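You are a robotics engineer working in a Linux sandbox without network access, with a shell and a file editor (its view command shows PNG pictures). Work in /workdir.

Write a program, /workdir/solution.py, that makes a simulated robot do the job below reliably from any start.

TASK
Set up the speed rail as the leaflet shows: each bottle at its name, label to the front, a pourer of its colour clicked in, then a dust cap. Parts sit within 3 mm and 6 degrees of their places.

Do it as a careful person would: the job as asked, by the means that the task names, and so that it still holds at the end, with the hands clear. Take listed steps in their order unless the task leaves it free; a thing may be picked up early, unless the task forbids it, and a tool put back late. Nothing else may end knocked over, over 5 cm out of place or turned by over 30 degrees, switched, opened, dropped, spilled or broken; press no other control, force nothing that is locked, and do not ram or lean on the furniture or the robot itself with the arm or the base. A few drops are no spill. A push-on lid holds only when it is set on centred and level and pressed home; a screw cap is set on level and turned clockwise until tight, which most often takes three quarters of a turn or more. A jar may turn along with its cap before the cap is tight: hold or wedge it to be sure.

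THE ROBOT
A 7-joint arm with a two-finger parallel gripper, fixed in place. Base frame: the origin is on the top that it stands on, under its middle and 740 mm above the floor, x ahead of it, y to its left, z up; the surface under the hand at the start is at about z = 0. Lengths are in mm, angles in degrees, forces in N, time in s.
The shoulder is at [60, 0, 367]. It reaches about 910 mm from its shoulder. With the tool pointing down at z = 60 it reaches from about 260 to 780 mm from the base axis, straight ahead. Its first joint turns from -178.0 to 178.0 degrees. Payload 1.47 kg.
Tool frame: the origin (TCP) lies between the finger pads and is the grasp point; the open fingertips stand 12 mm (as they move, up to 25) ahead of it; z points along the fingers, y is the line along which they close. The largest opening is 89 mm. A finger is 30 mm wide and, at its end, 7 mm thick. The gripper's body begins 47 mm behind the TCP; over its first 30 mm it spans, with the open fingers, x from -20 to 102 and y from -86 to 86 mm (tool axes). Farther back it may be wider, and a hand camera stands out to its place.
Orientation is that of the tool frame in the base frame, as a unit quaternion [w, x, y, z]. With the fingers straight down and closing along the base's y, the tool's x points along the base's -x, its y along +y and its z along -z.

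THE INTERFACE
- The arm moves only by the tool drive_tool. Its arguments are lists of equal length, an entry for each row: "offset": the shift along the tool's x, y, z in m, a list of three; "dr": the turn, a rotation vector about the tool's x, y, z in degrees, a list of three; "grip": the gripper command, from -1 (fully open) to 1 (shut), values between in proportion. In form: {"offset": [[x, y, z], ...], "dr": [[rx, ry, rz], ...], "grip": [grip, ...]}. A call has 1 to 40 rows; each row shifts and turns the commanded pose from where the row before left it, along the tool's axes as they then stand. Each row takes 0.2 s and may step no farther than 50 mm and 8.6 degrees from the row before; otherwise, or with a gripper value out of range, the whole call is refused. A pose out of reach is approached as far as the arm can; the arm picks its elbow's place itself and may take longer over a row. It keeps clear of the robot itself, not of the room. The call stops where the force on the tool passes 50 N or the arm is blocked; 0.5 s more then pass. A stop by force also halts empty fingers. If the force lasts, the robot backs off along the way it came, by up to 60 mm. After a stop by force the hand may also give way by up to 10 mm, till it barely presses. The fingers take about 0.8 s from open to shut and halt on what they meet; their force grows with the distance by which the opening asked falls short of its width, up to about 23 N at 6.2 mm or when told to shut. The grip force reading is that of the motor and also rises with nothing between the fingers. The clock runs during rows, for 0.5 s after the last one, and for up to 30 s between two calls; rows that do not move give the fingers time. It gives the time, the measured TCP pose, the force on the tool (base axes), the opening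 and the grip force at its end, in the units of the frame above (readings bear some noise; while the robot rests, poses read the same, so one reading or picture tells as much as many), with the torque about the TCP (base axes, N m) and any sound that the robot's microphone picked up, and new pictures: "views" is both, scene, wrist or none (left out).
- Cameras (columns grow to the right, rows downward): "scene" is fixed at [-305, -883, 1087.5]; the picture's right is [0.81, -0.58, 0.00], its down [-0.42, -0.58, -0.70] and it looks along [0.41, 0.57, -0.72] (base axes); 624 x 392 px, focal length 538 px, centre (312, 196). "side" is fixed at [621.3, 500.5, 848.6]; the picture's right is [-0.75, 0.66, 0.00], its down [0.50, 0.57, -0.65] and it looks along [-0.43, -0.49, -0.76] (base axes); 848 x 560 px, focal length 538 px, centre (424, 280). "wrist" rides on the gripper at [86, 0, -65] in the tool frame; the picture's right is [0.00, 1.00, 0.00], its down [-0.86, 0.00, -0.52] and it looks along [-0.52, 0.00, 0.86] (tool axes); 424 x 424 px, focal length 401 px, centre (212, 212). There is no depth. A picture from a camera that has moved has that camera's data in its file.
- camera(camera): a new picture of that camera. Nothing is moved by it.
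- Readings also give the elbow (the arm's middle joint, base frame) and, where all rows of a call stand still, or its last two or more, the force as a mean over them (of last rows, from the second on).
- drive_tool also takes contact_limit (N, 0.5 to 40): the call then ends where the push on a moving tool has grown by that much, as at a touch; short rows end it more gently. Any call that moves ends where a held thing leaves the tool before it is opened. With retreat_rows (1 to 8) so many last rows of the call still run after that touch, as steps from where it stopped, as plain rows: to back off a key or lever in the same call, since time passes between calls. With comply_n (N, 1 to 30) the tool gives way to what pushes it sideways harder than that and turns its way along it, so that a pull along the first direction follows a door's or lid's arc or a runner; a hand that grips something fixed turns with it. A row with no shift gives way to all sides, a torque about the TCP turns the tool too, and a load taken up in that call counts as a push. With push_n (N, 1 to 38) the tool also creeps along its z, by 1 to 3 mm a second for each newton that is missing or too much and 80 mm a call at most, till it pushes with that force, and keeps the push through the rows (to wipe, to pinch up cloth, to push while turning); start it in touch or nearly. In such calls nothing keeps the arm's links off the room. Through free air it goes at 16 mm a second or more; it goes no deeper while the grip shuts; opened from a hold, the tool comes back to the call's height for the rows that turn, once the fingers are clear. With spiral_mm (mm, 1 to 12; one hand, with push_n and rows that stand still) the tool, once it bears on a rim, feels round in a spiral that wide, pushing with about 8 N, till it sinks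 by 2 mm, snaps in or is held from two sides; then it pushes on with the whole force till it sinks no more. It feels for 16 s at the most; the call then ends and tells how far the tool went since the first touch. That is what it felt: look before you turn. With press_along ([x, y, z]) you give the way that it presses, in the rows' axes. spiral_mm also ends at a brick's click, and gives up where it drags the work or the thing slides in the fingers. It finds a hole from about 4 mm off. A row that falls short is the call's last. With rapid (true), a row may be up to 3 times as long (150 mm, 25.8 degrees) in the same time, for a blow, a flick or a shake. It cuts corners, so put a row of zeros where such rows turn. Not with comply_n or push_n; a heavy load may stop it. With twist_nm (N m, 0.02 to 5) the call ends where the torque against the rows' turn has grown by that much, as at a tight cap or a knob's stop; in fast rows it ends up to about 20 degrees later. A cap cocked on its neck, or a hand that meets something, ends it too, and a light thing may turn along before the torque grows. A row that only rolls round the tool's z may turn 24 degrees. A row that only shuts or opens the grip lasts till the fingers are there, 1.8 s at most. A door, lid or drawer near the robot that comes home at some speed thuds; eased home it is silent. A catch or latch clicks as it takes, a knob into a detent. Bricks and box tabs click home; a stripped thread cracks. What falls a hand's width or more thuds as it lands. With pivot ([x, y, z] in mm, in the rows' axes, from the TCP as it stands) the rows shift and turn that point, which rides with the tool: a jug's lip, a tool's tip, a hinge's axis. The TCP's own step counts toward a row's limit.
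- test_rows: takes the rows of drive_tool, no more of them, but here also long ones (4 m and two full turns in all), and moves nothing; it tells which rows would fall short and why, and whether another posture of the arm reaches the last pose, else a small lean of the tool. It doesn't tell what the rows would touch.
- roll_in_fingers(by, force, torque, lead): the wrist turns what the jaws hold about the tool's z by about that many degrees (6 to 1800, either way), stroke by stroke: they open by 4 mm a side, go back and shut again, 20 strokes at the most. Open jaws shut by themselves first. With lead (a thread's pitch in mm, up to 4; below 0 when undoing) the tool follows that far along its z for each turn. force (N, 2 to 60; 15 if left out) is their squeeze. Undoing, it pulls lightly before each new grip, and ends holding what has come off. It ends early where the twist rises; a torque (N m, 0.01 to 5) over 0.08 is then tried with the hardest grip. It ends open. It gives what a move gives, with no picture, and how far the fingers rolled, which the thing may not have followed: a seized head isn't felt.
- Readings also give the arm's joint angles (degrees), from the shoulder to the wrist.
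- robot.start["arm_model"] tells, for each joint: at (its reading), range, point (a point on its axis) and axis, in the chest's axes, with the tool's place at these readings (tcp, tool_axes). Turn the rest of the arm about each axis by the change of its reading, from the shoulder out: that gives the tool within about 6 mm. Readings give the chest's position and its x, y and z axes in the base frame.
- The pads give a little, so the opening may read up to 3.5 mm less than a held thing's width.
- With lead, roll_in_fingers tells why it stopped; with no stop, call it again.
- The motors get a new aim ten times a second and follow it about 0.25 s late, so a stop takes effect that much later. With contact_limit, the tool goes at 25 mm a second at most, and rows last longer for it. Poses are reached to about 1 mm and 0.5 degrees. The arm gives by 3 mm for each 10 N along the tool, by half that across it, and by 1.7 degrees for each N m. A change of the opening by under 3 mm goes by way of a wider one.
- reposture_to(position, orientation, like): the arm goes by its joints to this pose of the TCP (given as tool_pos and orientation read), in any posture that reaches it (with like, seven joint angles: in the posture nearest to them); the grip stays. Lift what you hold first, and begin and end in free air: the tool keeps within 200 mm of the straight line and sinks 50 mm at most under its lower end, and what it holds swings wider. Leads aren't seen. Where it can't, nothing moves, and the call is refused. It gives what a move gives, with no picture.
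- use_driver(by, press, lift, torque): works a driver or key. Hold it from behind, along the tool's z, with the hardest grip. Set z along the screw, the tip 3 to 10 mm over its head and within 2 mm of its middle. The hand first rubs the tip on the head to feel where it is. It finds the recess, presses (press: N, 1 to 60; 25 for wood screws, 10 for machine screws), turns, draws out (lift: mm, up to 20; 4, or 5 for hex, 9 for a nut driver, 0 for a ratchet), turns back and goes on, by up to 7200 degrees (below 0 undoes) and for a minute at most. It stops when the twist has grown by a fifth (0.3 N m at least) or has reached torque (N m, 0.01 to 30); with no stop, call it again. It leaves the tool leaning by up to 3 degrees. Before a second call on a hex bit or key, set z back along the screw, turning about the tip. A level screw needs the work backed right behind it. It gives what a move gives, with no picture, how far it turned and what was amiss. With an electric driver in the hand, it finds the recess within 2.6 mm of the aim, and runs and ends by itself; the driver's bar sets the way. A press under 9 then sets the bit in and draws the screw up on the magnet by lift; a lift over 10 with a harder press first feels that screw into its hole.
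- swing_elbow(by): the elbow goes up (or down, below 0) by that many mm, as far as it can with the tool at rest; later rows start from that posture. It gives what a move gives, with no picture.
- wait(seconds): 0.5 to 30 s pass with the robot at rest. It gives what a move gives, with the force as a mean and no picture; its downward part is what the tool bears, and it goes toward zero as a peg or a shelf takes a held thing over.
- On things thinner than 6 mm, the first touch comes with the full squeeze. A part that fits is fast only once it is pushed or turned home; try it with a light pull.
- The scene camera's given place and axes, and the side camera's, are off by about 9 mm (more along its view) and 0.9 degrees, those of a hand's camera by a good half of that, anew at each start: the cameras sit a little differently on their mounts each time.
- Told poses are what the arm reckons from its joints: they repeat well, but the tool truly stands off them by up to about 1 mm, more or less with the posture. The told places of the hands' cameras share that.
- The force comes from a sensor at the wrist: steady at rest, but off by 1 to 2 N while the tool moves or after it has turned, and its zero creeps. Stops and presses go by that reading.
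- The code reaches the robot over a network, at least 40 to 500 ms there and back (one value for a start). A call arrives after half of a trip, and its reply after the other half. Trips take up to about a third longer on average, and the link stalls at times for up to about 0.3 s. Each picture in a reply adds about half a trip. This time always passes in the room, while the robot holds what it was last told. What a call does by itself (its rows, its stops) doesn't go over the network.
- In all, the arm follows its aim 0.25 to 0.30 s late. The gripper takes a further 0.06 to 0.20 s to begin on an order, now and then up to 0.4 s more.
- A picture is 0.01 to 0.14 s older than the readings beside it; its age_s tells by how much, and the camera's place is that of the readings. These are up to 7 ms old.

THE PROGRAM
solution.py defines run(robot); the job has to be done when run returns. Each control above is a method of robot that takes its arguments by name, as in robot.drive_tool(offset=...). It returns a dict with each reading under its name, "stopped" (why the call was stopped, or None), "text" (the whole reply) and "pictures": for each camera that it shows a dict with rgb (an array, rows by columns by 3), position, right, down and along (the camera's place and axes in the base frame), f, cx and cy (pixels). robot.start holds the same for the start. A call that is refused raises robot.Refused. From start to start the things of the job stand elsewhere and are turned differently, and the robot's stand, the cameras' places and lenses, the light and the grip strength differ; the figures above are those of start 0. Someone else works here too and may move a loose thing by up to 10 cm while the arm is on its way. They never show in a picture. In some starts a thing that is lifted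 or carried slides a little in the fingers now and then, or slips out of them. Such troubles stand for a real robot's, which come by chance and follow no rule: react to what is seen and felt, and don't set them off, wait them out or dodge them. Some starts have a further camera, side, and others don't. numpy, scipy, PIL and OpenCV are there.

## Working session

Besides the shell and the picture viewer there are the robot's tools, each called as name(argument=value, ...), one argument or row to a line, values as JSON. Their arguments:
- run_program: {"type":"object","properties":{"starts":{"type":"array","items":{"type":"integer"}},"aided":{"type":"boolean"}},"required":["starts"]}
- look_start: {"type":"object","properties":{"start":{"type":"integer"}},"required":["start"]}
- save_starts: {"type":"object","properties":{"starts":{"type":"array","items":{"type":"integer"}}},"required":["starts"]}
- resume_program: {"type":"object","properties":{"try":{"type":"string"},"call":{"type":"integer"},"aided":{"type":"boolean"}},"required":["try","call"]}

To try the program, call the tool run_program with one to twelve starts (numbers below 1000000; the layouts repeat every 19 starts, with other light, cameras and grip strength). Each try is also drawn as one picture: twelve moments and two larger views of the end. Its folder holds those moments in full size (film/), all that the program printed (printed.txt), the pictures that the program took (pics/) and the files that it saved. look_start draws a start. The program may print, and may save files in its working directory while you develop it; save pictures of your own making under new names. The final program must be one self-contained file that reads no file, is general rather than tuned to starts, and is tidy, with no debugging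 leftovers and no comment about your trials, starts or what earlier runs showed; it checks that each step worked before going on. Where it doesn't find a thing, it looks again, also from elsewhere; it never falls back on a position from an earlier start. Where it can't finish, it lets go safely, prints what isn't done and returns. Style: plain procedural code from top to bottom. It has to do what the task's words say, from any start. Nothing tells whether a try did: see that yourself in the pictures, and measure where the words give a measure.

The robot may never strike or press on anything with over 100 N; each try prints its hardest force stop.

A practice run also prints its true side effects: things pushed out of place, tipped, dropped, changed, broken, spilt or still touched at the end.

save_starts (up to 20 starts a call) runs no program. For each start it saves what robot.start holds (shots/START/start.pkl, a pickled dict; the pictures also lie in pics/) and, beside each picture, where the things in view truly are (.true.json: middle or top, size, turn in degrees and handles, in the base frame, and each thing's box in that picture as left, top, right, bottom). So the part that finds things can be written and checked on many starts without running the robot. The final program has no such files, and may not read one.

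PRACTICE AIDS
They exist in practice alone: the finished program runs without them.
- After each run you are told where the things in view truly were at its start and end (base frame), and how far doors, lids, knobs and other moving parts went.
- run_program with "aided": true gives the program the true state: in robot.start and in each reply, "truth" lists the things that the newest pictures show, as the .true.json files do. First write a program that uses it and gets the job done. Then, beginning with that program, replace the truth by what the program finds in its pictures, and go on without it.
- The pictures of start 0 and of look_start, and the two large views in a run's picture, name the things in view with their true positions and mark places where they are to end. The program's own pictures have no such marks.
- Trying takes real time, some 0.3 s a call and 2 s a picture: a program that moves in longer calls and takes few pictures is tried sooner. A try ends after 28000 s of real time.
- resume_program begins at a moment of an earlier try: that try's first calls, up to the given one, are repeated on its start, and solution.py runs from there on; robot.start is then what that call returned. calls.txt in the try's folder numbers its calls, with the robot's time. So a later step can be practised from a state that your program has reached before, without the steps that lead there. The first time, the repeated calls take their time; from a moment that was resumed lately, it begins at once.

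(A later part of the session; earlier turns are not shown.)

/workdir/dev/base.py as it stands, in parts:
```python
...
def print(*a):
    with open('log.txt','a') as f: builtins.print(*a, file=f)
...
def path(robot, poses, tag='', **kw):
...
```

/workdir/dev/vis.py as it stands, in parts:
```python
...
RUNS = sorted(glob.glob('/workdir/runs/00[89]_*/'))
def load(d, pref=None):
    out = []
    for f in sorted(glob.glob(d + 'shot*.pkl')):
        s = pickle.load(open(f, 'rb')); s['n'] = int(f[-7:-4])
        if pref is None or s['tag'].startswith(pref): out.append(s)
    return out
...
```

```bash
cd /workdir; ls; ls runs; cat dev/base.py; cat dev/e2.py
```

```text
dev
pics
runs
shots
solution.py
start0
tmp
002_start1
003_start0
004_start0
005_start1
006_start1
007_start1
008_start0
008_start11
008_start2
008_start8
009_start12
009_start13
009_start14
009_start16
009_start17
009_start4
009_start6
import numpy as np, cv2, pickle
from scipy.spatial.transform import Rotation as Rot

S = {}
import builtins
def print(*a):
    with open('log.txt','a') as f: builtins.print(*a, file=f)
def note(r):
    S['r'] = r
    S['p'] = np.array(r['tool_pos'], float)
    w, x, y, z = r['orientation']
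    S['R'] = Rot.from_quat([x, y, z, w]).as_matrix()
    S['q'] = np.array(r['joint angles'], float)
    return r
def quat(R):
    x, y, z, w = Rot.from_matrix(R).as_quat()
    return [float(w), float(x), float(y), float(z)]
def unit(v):
    v = np.asarray(v, float); return v / np.linalg.norm(v)
def head_R(psi, lean=0):
    """camera side toward psi; lean>0: wrist leans toward the camera side"""
    return Rot.from_euler('ZY', [psi, lean], degrees=True).as_matrix() @ np.diag([1., -1, -1])
def az(p): return np.degrees(np.arctan2(p[1], p[0] - 60))
def rad(p): return np.hypot(p[1], p[0] - 60)
def wrap(a): return (a + 180) % 360 - 180
def pol(a, r, z): return np.array([60 + r*np.cos(np.radians(a)), r*np.sin(np.radians(a)), z])
def show(tag, r):
    extra = {k: v for k, v in r.items() if k not in ('stopped', 'text', 'clock', 'tool_pos', 'orientation', 'contact_force', 'moment', 'grip_width', 'grip_force', 'joint angles', 'elbow', "joints allow a turn about the tool's z of", 'chest position', 'chest axes', 'truth', 'pictures')}
    print(tag, r['clock'], r['tool_pos'], [int(v) for v in r['joint angles']], 'F', r['contact_force'], 'w', r['grip_width'], r['grip_force'], (r['stopped'] or '')[:160], {k: v for k, v in extra.items() if not k.startswith('stopped')} or '')
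def path(robot, poses, tag='', **kw):
    off, dr = [], []
    p0, R0 = S['pc'], S['Rcmd']
    for p, R in poses:
        off.append((R0.T @ (p - p0) / 1000).tolist()); dr.append(Rot.from_matrix(R0.T @ R).as_rotvec(degrees=True).tolist()); p0, R0 = p, R
    for k in range(0, len(off), 40):
        r = note(robot.drive_tool(offset=off[k:k+40], dr=dr[k:k+40], grip=[S['g']] * len(off[k:k+40]), **kw))
        if r['stopped']: break
    if r['stopped'] and 'left the tool' in r['stopped']:
        show('left', r)
        for k in range(2): show('zero', note(robot.drive_tool(offset=[[0,0,0]], dr=[[0,0,0]], grip=[S['g']])))
    S['pc'], S['Rcmd'] = (S['p'], S['R']) if r['stopped'] or 'out of reach' in r['text'] else (p0, R0)
    if tag or 'heard' in r or r['stopped'] or np.linalg.norm(S['p'] - p0) > 3: show(tag + str(np.round(p0, 1)), r)
    return r
def move(robot, p, R=None, step=40, turn=8, **kw):
    if R is None: R = S['Rc']
    S['Rc'] = R
    p = np.array(p, float)
    rv = Rot.from_matrix(S['Rcmd'].T @ R).as_rotvec(degrees=True)
    n = int(max(1, np.ceil(np.linalg.norm(p - S['pc']) / step), np.ceil(np.linalg.norm(rv) / turn)))
    return path(robot, [(S['pc'] + (p - S['pc']) * k / n, S['Rcmd'] @ Rot.from_rotvec(rv * k / n, degrees=True).as_matrix()) for k in range(1, n + 1)], **kw)
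def swing(robot, p, psi, lean, **kw):
    R = S['R']; psi0 = np.degrees(np.arctan2(R[0, 1], -R[1, 1])); l0 = np.degrees(np.arctan2(-R[2, 0], -R[2, 2]))
    a = np.array([az(S['p']), rad(S['p']), S['p'][2], wrap(psi0 - az(S['p']) + S['q'][6]) - S['q'][6], l0]); b = np.array([az(p), rad(p), p[2], wrap(psi - az(p)), lean])
    d = b - a
    n = int(np.ceil(max(1, np.linalg.norm([np.radians(d[0]) * max(a[1], b[1]), d[1], d[2]]) / 42, np.hypot(d[0] + d[3], d[4]) / 7.5)))
    S['Rc'] = head_R(psi, lean)
    return path(robot, [(pol(*c[:3]), head_R(c[0] + c[3], c[4])) for c in [a + d * k / n for k in range(1, n + 1)]], **kw)
def grip(robot, w, **kw):
    S['g'] = float(np.clip(1 - 2 * w / 88.8, -1, 1))
    r = note(robot.drive_tool(offset=[[0, 0, 0]], dr=[[0, 0, 0]], grip=[S['g']], **kw)); show('grip %s' % w, r); return r
def repost(robot, p, psi, lean=0):
    S['Rc'] = head_R(psi, lean)
    r = note(robot.reposture_to(position=list(map(float,p)), orientation=quat(head_R(psi, lean)), like=[az(p), -20, 0, 135, 0, 65, wrap(az(p) - psi)]))
    show('repost', r)
def truth(robot, name=None):
    t = robot.camera(camera='scene')['truth']
    return [x for x in t if name is None or name in x['name']]
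def shot(robot, tag, cam='wrist'):
    r = robot.camera(camera=cam)
    S['n'] = S.get('n', 0) + 1
    pickle.dump(dict(pic=r['pictures'][cam], p=S['p'], R=S['R'], q=S['q'], w=S['r']['grip_width'], truth=r.get('truth'), tag=tag), open('shot%03d.pkl' % S['n'], 'wb'))
    return r
NAMES = ['cola', 'orange', 'berry', 'lime', 'tonic', 'lemon']
COL = ['brown', 'orange', 'red', 'green', 'blue', 'yellow']
def dirv(a): return np.array([np.cos(np.radians(a)), np.sin(np.radians(a)), 0])
def view(robot, c, psi, lean, d, tag):
    R = head_R(psi, lean)
    p = np.array(c, float) - R @ (np.array([86, 0, -65]) + d * np.array([-0.517, 0, 0.856]))
    swing(robot, p, psi, lean); return shot(robot, tag)
def clampsi(psi, c, m=140): return az(c) + np.clip(wrap(psi - az(c)), -m, m)
def get(r, name): 
    t = [x for x in r['truth'] if name in x['name']]
    return t[0] if t else None
def rel(r, name):
    t = [x for x in r['truth'] if name in x['name'] and np.linalg.norm(np.array(x['centre']) - S['p']) < 110]
    print('   rel', name, [(np.round(np.array(x['centre']) - S['p'], 1).tolist(), x['yaw'], x['tilt']) for x in t], 'w', S['r']['grip_width'])
def run(robot):
    note(robot.start); S['g'] = -1; S['Rc'] = S['Rcmd'] = S['R']; S['pc'] = S['p']
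    T = {x['name']: x for x in robot.start['truth']}
    caps = [np.array(x['centre']) for x in robot.start['truth'] if 'cap' in x['name']]
    move(robot, [S['p'][0], S['p'][1], 400])
    sg = 1 if az(S['p']) < 0 else -1
    for a in np.arange(-98, 99, 28) * sg:
        swing(robot, pol(a, 370, 520), a, -28); shot(robot, 'survey')
    rail = T['speed rail']; u = dirv(rail['yaw']); back = rail['yaw'] + 90; c = np.array(rail['centre']) + [0, 0, 21]
    for k, dpsi, lean, d in ((-1.5, 70, 0, 330), (-1.5, 0, 15, 300), (0, 0, -10, 360), (1.5, 0, 15, 300), (1.5, -70, 0, 330)):
        view(robot, c + u * 72 * k, back + dpsi, lean, d, 'rail')
    move(robot, [S['pc'][0], S['pc'][1], 340])
    holes = [c + u * 72 * (k - 2.5) for k in range(6)]
    done = []
    for k in sorted(range(6), key=lambda k: rad(holes[k])):
        nm = NAMES[k] + ' syrup bottle'; b = T[nm]; h = holes[k]
        c = np.array(b['centre'])
        r = view(robot, c, az(c), -5, 330, 'bottle ' + NAMES[k]); b = get(r, nm) or b; c = np.array(b['centre'])
        if b['tilt'] > 10:
            view(robot, c, az(c) + 80, 0, 330, 'lying'); view(robot, c, az(c) - 80, 0, 330, 'lying'); continue
        r = view(robot, c, clampsi(b['yaw'] - 90, c, 135 if rad(c) > 330 else 95), 5, 290, 'label ' + NAMES[k])
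        if not FULL: continue
        psi = clampsi(b['yaw'] + 90, c)
        for t in range(3):
            swing(robot, [c[0], c[1], 260], psi, 20); move(robot, [c[0], c[1], 205]); r = shot(robot, 'pre ' + NAMES[k]); b = get(r, nm) or b
            if np.linalg.norm(b['centre'] - c) < 2: break
            print('MOVED', nm, c, b); c = np.array(b['centre']); move(robot, [S['pc'][0], S['pc'][1], 260])
        move(robot, [c[0], c[1], 159]); grip(robot, 0); rel(shot(robot, 'grasp ' + NAMES[k]), nm)
        if move(robot, [c[0], c[1], 345])['stopped'] or swing(robot, [h[0], h[1], 345], back, 20)['stopped'] or move(robot, [h[0], h[1], 215])['stopped']:
            show('wait', robot.wait(seconds=2)); print('DROP', get(shot(robot, 'drop'), nm)); grip(robot, 89); move(robot, [S['pc'][0], S['pc'][1], 345]); continue
        rel(shot(robot, 'above ' + NAMES[k]), nm)
        move(robot, [h[0], h[1], 163], contact_limit=6, tag='down'); grip(robot, 50)
        move(robot, [h[0], h[1], 260]); grip(robot, 89)
        side = 1 if wrap(az(h) - back) > 0 else -1
        r = view(robot, [h[0], h[1], 80], back + side * 105, 10, 300, 'check ' + NAMES[k]); print(get(r, nm), h, rail['yaw']); done.append(k)
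    P = {}
    for first, names in (('brown', ('brown', 'blue', 'green')), ('red', ('red', 'yellow', 'orange'))):
        t = T[first + ' pourer']
        for j, n in enumerate(names): P[n] = np.array(t['centre']) + 60 * j * dirv(t['yaw'] + 180)
    def best(c, others):
        def cost(a):
            pts = [c + dirv(a + s * 90) * 26 + dirv(a) * x for s in (-1, 1) for x in (-20, 0, 15)]
            d = min(np.linalg.norm((p - o)[:2]) for p in pts for o in others) - 14
            d2 = min(np.linalg.norm((c + dirv(a) * 108 - o)[:2]) for o in others) - 40
            return -min(d, d2, 15) + abs(wrap(a - az(c) - (0 if rad(c) < 540 else -90 * np.sign(az(c))))) * 0.02
        return min(az(c) + np.arange(-120, 121, 10), key=cost)
    for kind in ('pourer', 'cap'):
        for k in (done if FULL else (4, 5)):
            h = holes[k]
            c = P.pop(COL[k]) if kind == 'pourer' else caps.pop(0)
            nm = COL[k] + ' pourer' if kind == 'pourer' else 'cap'
            psi = best(c, list(P.values()) + caps + holes); S['g'] = 0
            move(robot, [S['pc'][0], S['pc'][1], 290]); swing(robot, [c[0], c[1], 290], psi, 15)
            view(robot, c, psi, 0, 230, 'look ' + nm)
            z = 45 if kind == 'pourer' else 55
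            move(robot, [c[0], c[1], z + 58], head_R(psi, 15)); grip(robot, 42 if kind == 'pourer' else 34); r = shot(robot, 'pre ' + nm)
            if not FULL: continue
            t = sorted([np.array(x['centre']) for x in r['truth'] if nm in x['name']], key=lambda x: np.linalg.norm(x - c))
            if t and np.linalg.norm(t[0] - c) > 3: print('MOVED?', nm, c, t[0])
            elif t: c = t[0]
            move(robot, [c[0], c[1], z], contact_limit=6); grip(robot, 0); rel(shot(robot, 'grasp ' + nm), nm)
            za = 212 if kind == 'pourer' else 260
            if move(robot, [c[0], c[1], 290])['stopped'] or swing(robot, [h[0], h[1], 290], back, 15)['stopped'] or move(robot, [h[0], h[1], za])['stopped']:
                show('wait', robot.wait(seconds=2)); print('DROP', nm, [(x['centre'], x['tilt']) for x in shot(robot, 'drop')['truth'] if nm in x['name'] and x['tilt'] > 5]); grip(robot, 50); continue
            rel(shot(robot, 'above ' + nm), nm)
            if kind == 'pourer':
                r = move(robot, [h[0], h[1], 190], step=2, contact_limit=4, tag='in')
                if r['stopped']:
                    r = note(robot.drive_tool(offset=[[0,0,0]]*3, dr=[[0,0,0]]*3, grip=[1]*3, push_n=8, spiral_mm=4, press_along=(S['R'].T @ [0,0,-1]).tolist())); show('SPIRAL', r); print(r['text'][-400:]); S['pc'] = S['p']; S['Rcmd'] = S['R']
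                    print(get(robot.camera(camera='wrist'), NAMES[k] + ' syrup'))
                else: move(robot, [h[0], h[1], 179], step=2, tag='press')
            else:
                move(robot, [h[0], h[1], 216], step=4, contact_limit=4, tag='on')
            grip(robot, 45); move(robot, [h[0], h[1], za + 15]); shot(robot, 'after ' + nm)
    move(robot, [S['pc'][0], S['pc'][1], 330])
    if FULL:
        for k in (0.5, 2.5, 4.5): view(robot, holes[0] + u * 72 * k + [0, 0, 120], back, 15, 260, 'final')
```

```bash
cd /workdir; cat dev/vis.py; cat dev/c1.py; cat dev/c2.py; cat dev/shots.py
```

```text
import numpy as np, cv2, pickle, glob
from scipy.spatial.transform import Rotation as Rot
from scipy.optimize import least_squares
from scipy import ndimage as ndi
RUNS = sorted(glob.glob('/workdir/runs/00[89]_*/'))
def load(d, pref=None):
    out = []
    for f in sorted(glob.glob(d + 'shot*.pkl')):
        s = pickle.load(open(f, 'rb')); s['n'] = int(f[-7:-4])
        if pref is None or s['tag'].startswith(pref): out.append(s)
    return out
def mkview(s):
    c = s['pic']
    A = Rot.from_matrix(np.array([c['right'], c['down'], c['along']]).T).as_matrix()
    return dict(rgb=c['rgb'].astype(np.float32), told=(s['p'] + A @ np.array([0, -40.0, -100.1]), A), f=c['f'], c=np.array([c['cx'] - .5, c['cy'] - .5]), s=s)
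def cam(v, m):
    p, A = v['told']
    return p + A @ m[:3], A @ Rot.from_rotvec(m[3:6], degrees=True).as_matrix()
def proj(v, X, m):
    p, A = cam(v, m); Y = (X - p) @ A
    xy = Y[..., :2] / np.maximum(Y[..., 2:], 1)
    if len(m) > 6: xy = xy * (1 + m[6] / 100 + m[7] / 100 * (xy ** 2).sum(-1, keepdims=True))
    return v['c'] + v['f'] * xy
def dirv(a):
    a = np.radians(a); return np.stack([np.cos(a), np.sin(a), np.zeros_like(a)], -1)
def sample(im, uv):
    sh = uv.shape[:-1]; q = uv.reshape(-1, sh[-1], 2).astype(np.float32)
    return cv2.remap(im, q[..., 0], q[..., 1], cv2.INTER_LINEAR).reshape(sh + im.shape[2:])
def edges(v, uv, n, w):
    t = np.arange(-w - 1, w + 1.01, .5)
    tang = n[:, ::-1] * [1, -1]
    P = uv[:, None] + t[:, None] * n[:, None]
    prof = sum(sample(v['rgb'], P + k * tang[:, None]) for k in (-1, 0, 1)) / 3
    g = np.linalg.norm(ndi.gaussian_filter1d(prof, 1.4, axis=1, order=1, mode='nearest'), axis=2) * 2
    k = np.argmax((g * np.exp(-.5 * (t / w) ** 2))[:, 2:-2], 1) + 2; i = np.arange(len(k))
    for _ in range(2): k = np.clip(k + (g[i, k + 1] > g[i, k]) - (g[i, k - 1] > g[i, k]), 1, len(t) - 2)
    a, b, c = g[i, k - 1], g[i, k], g[i, k + 1]
    d = t[k] + .25 * (a - c) / np.minimum(a - 2 * b + c, -1e-6)
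    ok = (b >= a) & (b >= c) & (uv.min(1) > w + 3) & (uv.max(1) < 420 - w)
    return np.where(ok, d, 0), b * ok
def tr(s, name): return [x for x in s['truth'] if name in x['name']]
from vis import *
def ring(rail, r, th):
    C = np.array([rail[0], rail[1], 42]) + dirv(rail[2]) * 72 * (np.arange(6)[:, None] - 2.5)
    return (C[:, None] + r * dirv(th)).reshape(-1, 3)
th = np.arange(0, 360, 7.5); M = {}
for d in RUNS:
    sh = load(d, 'rail'); V = [mkview(s) for s in sh]
    t = tr(sh[0], 'rail')[0]
    s = sh[0]; told = s['R'].T @ (V[0]['told'][0] - s['p'])
    x = np.r_[np.zeros(6), t['centre'][:2], t['yaw'], 28.]
    for w in (12, 8, 5, 3, 2, 2):
        obs = []
        for v in V:
            X = ring(x[6:9], x[9], th); uv = proj(v, X, x[:6]); tg = proj(v, ring(x[6:9], x[9], th + 1), x[:6]) - uv
            n = tg[:, ::-1] * [1, -1]; n /= np.linalg.norm(n, axis=1)[:, None]
            e, g = edges(v, uv, n, w)
            to = cam(v, x[:6])[0] - X; near = (np.tile(dirv(th), (6, 1)) * to).sum(1) / to[:, 2]
            wt = np.minimum(g / 12, 1) * (g > 3) * (near > (-9 if w > 4 else -0.1))
            obs.append((uv + e[:, None] * n, n, wt, near, e, g))
        def res(x): return np.concatenate([((proj(v, ring(x[6:9], x[9], th), x[:6]) - o[0]) * o[1]).sum(1) * o[2] for v, o in zip(V, obs)] + [x[:3] / 4, x[3:6] / .4])
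        r = least_squares(res, x, loss='cauchy', f_scale=w / 5); x = r.x
    print(d[-9:], told.round(1), x[:6].round(2), (x[6:9] - [*t['centre'][:2], t['yaw']]).round(1), x[9].round(2), 'res', np.median(np.abs(r.fun[r.fun != 0])).round(2), (r.fun != 0).sum())
    M[d] = x
pickle.dump(M, open('/workdir/tmp/M.pkl', 'wb'))
ims = []
for v in V[1:4:1]:
    im = cv2.resize(v['rgb'][..., ::-1], None, fx=4, fy=4, interpolation=cv2.INTER_CUBIC)
    for u in proj(v, ring(x[6:9], x[9], th[::2]), x[:6]): cv2.circle(im, tuple(np.round(u * 4 + 1.5).astype(int)), 1, (0, 0, 255), -1)
    ims.append(im[650:1050, 500:1100])
cv2.imwrite('/workdir/tmp/m.png', np.hstack(ims))
from vis import *
M = pickle.load(open('/workdir/tmp/M.pkl', 'rb'))
for d in RUNS:
    sh = load(d); m = M[d][:6]
    V = [mkview(s) for s in sh]
    Q = Rot.from_matrix([v['s']['R'].T @ v['told'][1] for v in V]); A0 = Q.mean(); dev = (A0.inv() * Q).as_rotvec(degrees=True)
    pt = A0.apply(np.array([0, -40.0, -100.1]) + m[:3]); At = (A0 * Rot.from_rotvec(m[3:], degrees=True)).as_matrix()
    v = dict(V[0]); v['rgb'] = np.median([v['rgb'] for v in V[:13]],0).astype(np.float32)
    def P(X): Y = (np.array(X, float) - pt) @ At; return v['c'] + v['f'] * Y[..., :2] / Y[..., 2:]
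    out = []
    for X, dn, dt in (([15, 47.5, 10], [0,0,1], [0,1,0]), ([0, 44.4, 9], [0,-1,0], [1,0,0]), ([-15, 44.4, -3], [0,-1,0], [0,0,1])):
        for sg in (-1, 1):
            f = np.array([1, sg, 1]); X0 = np.array([(np.array(X) + k * np.array(dt)) * f for k in (-1, 0, 1)]); uv = P(X0); tg = P(X0 + dt) - uv; n = tg[:, ::-1] * [1,-1]; n /= np.linalg.norm(n, axis=1)[:, None]
            sc = ((P(X0 + dn * f) - uv) * n).sum(1); e, g = edges(v, uv, n, 8); out.append(np.median(e / sc))
    print(d[-9:], dev.std(0).round(2), A0.as_euler('zyx', degrees=True).round(2), pt.round(1), np.round(out, 2))
import sys, glob, pickle, numpy as np, cv2
# usage: shots.py rundir cols scale [numbers...]
d, cols, sc = sys.argv[1], int(sys.argv[2]), float(sys.argv[3])
d = sorted(glob.glob('runs/*/'))[-1] if d == 'last' else glob.glob('runs/%s*/' % d)[0]
fs = [d + 'shot%03d.pkl' % int(n) for n in sys.argv[4:]] or sorted(glob.glob(d + 'shot*.pkl'))
ims = []
for f in fs:
    s = pickle.load(open(f, 'rb')); c = s['pic']; im = c['rgb'][..., ::-1]
    if im.shape[0] != 424:
        v = s['p'] - c['position']; z = v @ c['along']; u0 = int(c['cx'] + c['f'] * (v @ c['right']) / z); v0 = int(c['cy'] + c['f'] * (v @ c['down']) / z)
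        im = cv2.resize(cv2.getRectSubPix(np.ascontiguousarray(im), (160, 160), (u0, v0)), (424, 424), interpolation=cv2.INTER_CUBIC)
    else:
        im = np.clip(im * (215 / np.percentile(im, 97)), 0, 255).astype(np.uint8)[::-1, ::-1]
    im = cv2.resize(np.ascontiguousarray(im), None, fx=sc, fy=sc, interpolation=cv2.INTER_CUBIC if sc > 1 else cv2.INTER_AREA)
    cv2.putText(im, f[-7:-4] + ' ' + s['tag'], (3, 14), 0, 0.5, (0, 255, 255), 1); ims.append(im)
while len(ims) % cols: ims.append(np.zeros_like(ims[0]))
cv2.imwrite('tmp/m.png', np.vstack([np.hstack(ims[r:r + cols]) for r in range(0, len(ims), cols)]))
```

View /workdir/start0/pics/000_scene.png

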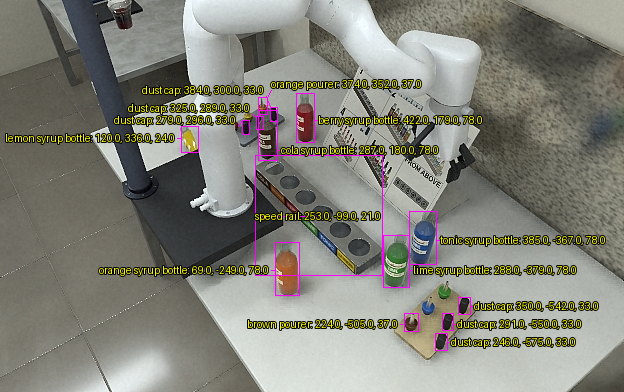

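```bash
cd /workdir; python dev/shots.py 008_start0 4 1 1 2 3 4 5 6 7 8 9 10 11 12; python - <<'E'
import sys; sys.path.insert(0,'dev')
from vis import *
print([(s['n'],s['tag']) for s in load(RUNS[0])])
E
```

```text
[(1, 'survey'), (2, 'survey'), (3, 'survey'), (4, 'survey'), (5, 'survey'), (6, 'survey'), (7, 'survey'), (8, 'survey'), (9, 'rail'), (10, 'rail'), (11, 'rail'), (12, 'rail'), (13, 'rail'), (14, 'bottle orange'), (15, 'label orange'), (16, 'pre orange'), (17, 'grasp orange'), (18, 'above orange'), (19, 'check orange'), (20, 'bottle berry'), (21, 'label berry'), (22, 'pre berry'), (23, 'grasp berry'), (24, 'above berry'), (25, 'check berry'), (26, 'bottle cola'), (27, 'label cola'), (28, 'pre cola'), (29, 'grasp cola'), (30, 'above cola'), (31, 'check cola'), (32, 'bottle lime'), (33, 'label lime'), (34, 'pre lime'), (35, 'grasp lime'), (36, 'above lime'), (37, 'check lime'), (38, 'bottle tonic'), (39, 'label tonic'), (40, 'pre tonic'), (41, 'grasp tonic'), (42, 'above tonic'), (43, 'check tonic'), (44, 'bottle lemon'), (45, 'lying'), (46, 'lying'), (47, 'look orange pourer'), (48, 'pre orange pourer'), (49, 'grasp orange pourer'), (50, 'above orange pourer'), (51, 'after orange pourer'), (52, 'look red pourer'), (53, 'pre red pourer'), (54, 'grasp red pourer'), (55, 'above red pourer'), (56, 'after red pourer'), (57, 'look brown pourer'), (58, 'pre brown pourer'), (59, 'grasp brown pourer'), (60, 'above brown pourer'), (61, 'after brown pourer'), (62, 'look green pourer'), (63, 'pre green pourer'), (64, 'grasp green pourer'), (65, 'above green pourer'), (66, 'after green pourer'), (67, 'look blue pourer'), (68, 'pre blue pourer'), (69, 'grasp blue pourer'), (70, 'above blue pourer'), (71, 'after blue pourer'), (72, 'look cap'), (73, 'pre cap'), (74, 'grasp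 cap'), (75, 'above cap'), (76, 'after cap'), (77, 'look cap'), (78, 'pre cap'), (79, 'grasp cap'), (80, 'above cap'), (81, 'after cap'), (82, 'look cap'), (83, 'pre cap'), (84, 'grasp cap'), (85, 'above cap'), (86, 'after cap'), (87, 'look cap'), (88, 'pre cap'), (89, 'grasp cap'), (90, 'above cap'), (91, 'after cap'), (92, 'look cap'), (93, 'pre cap'), (94, 'grasp cap'), (95, 'above cap'), (96, 'after cap'), (97, 'final'), (98, 'final'), (99, 'final')]
```

View /workdir/tmp/m.png

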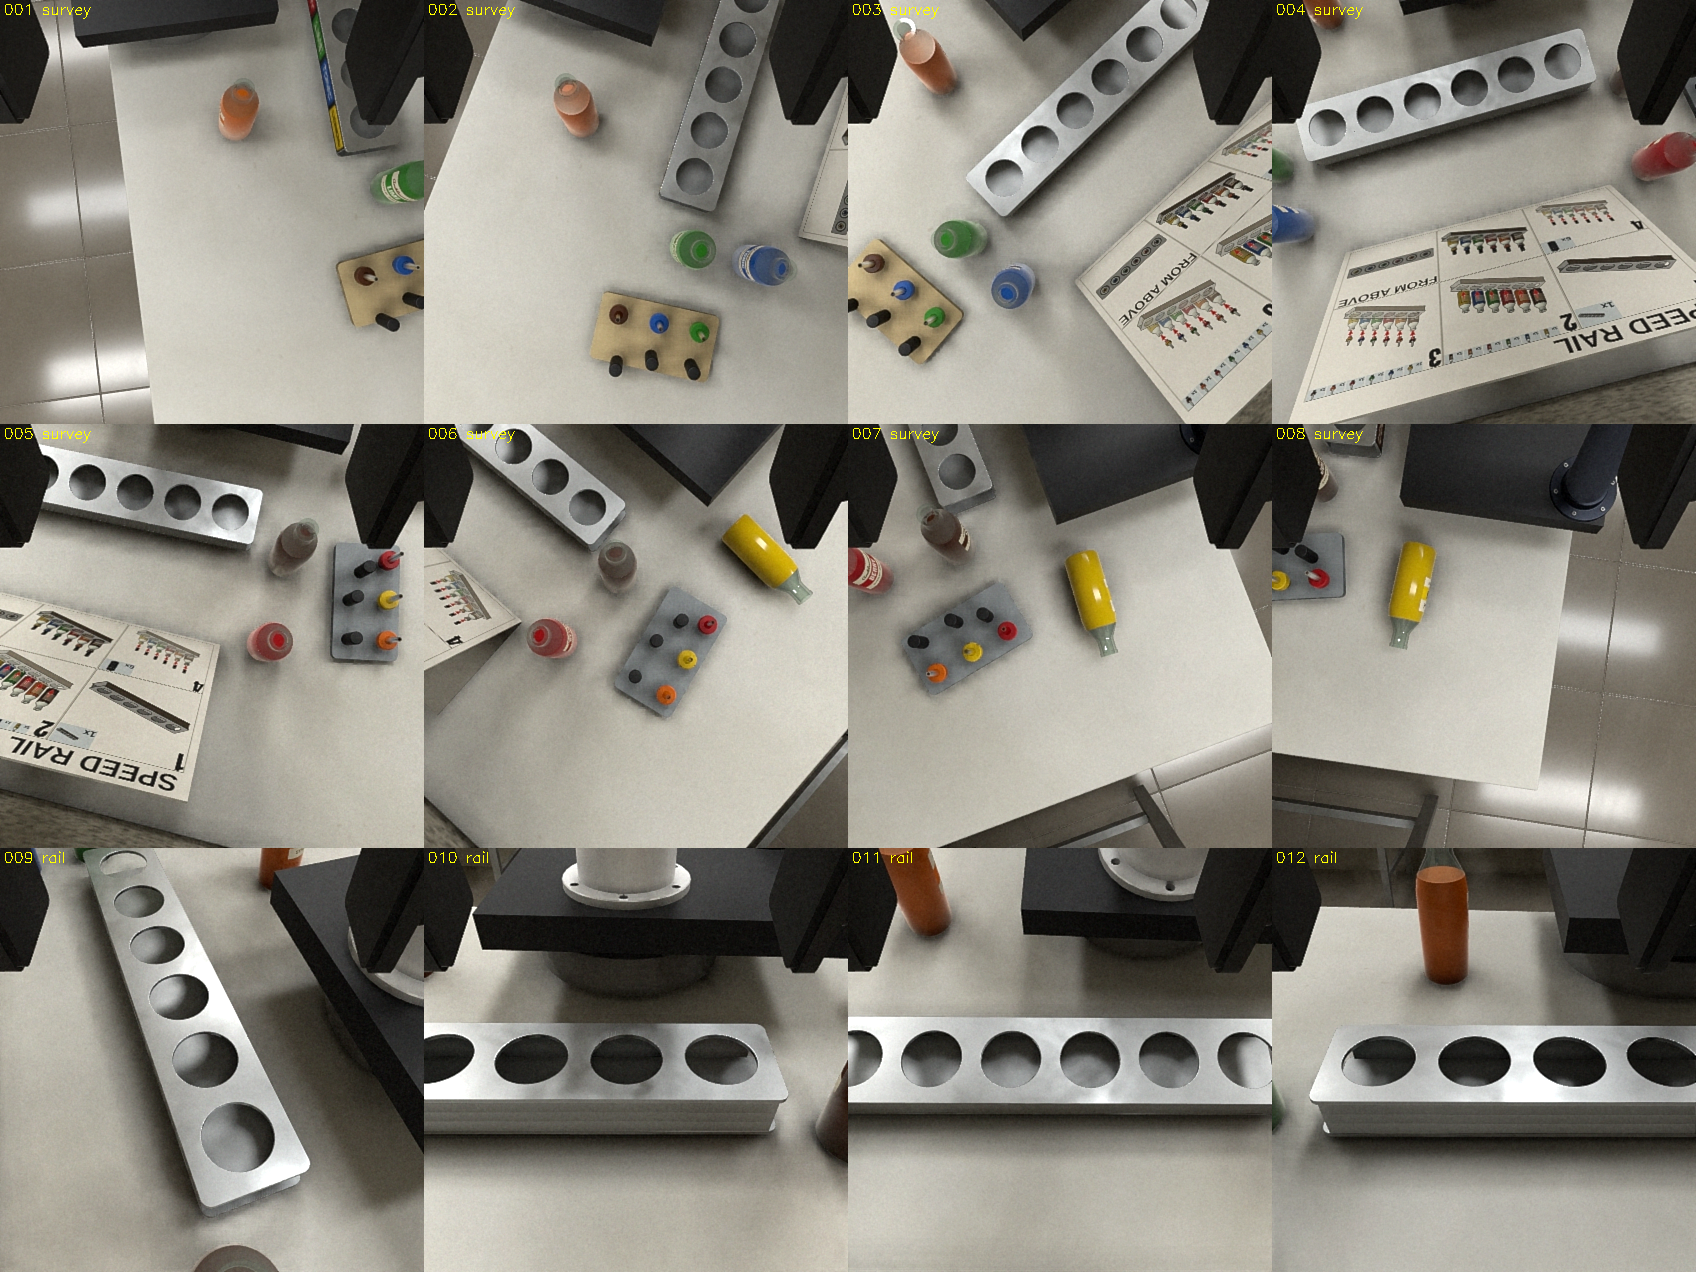

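```bash
cd /workdir; python dev/shots.py 008_start0 4 1 26 27 28 29 30 31 57 58 59 60 61 72 73 75 76 98
```

```text
(no output)
```

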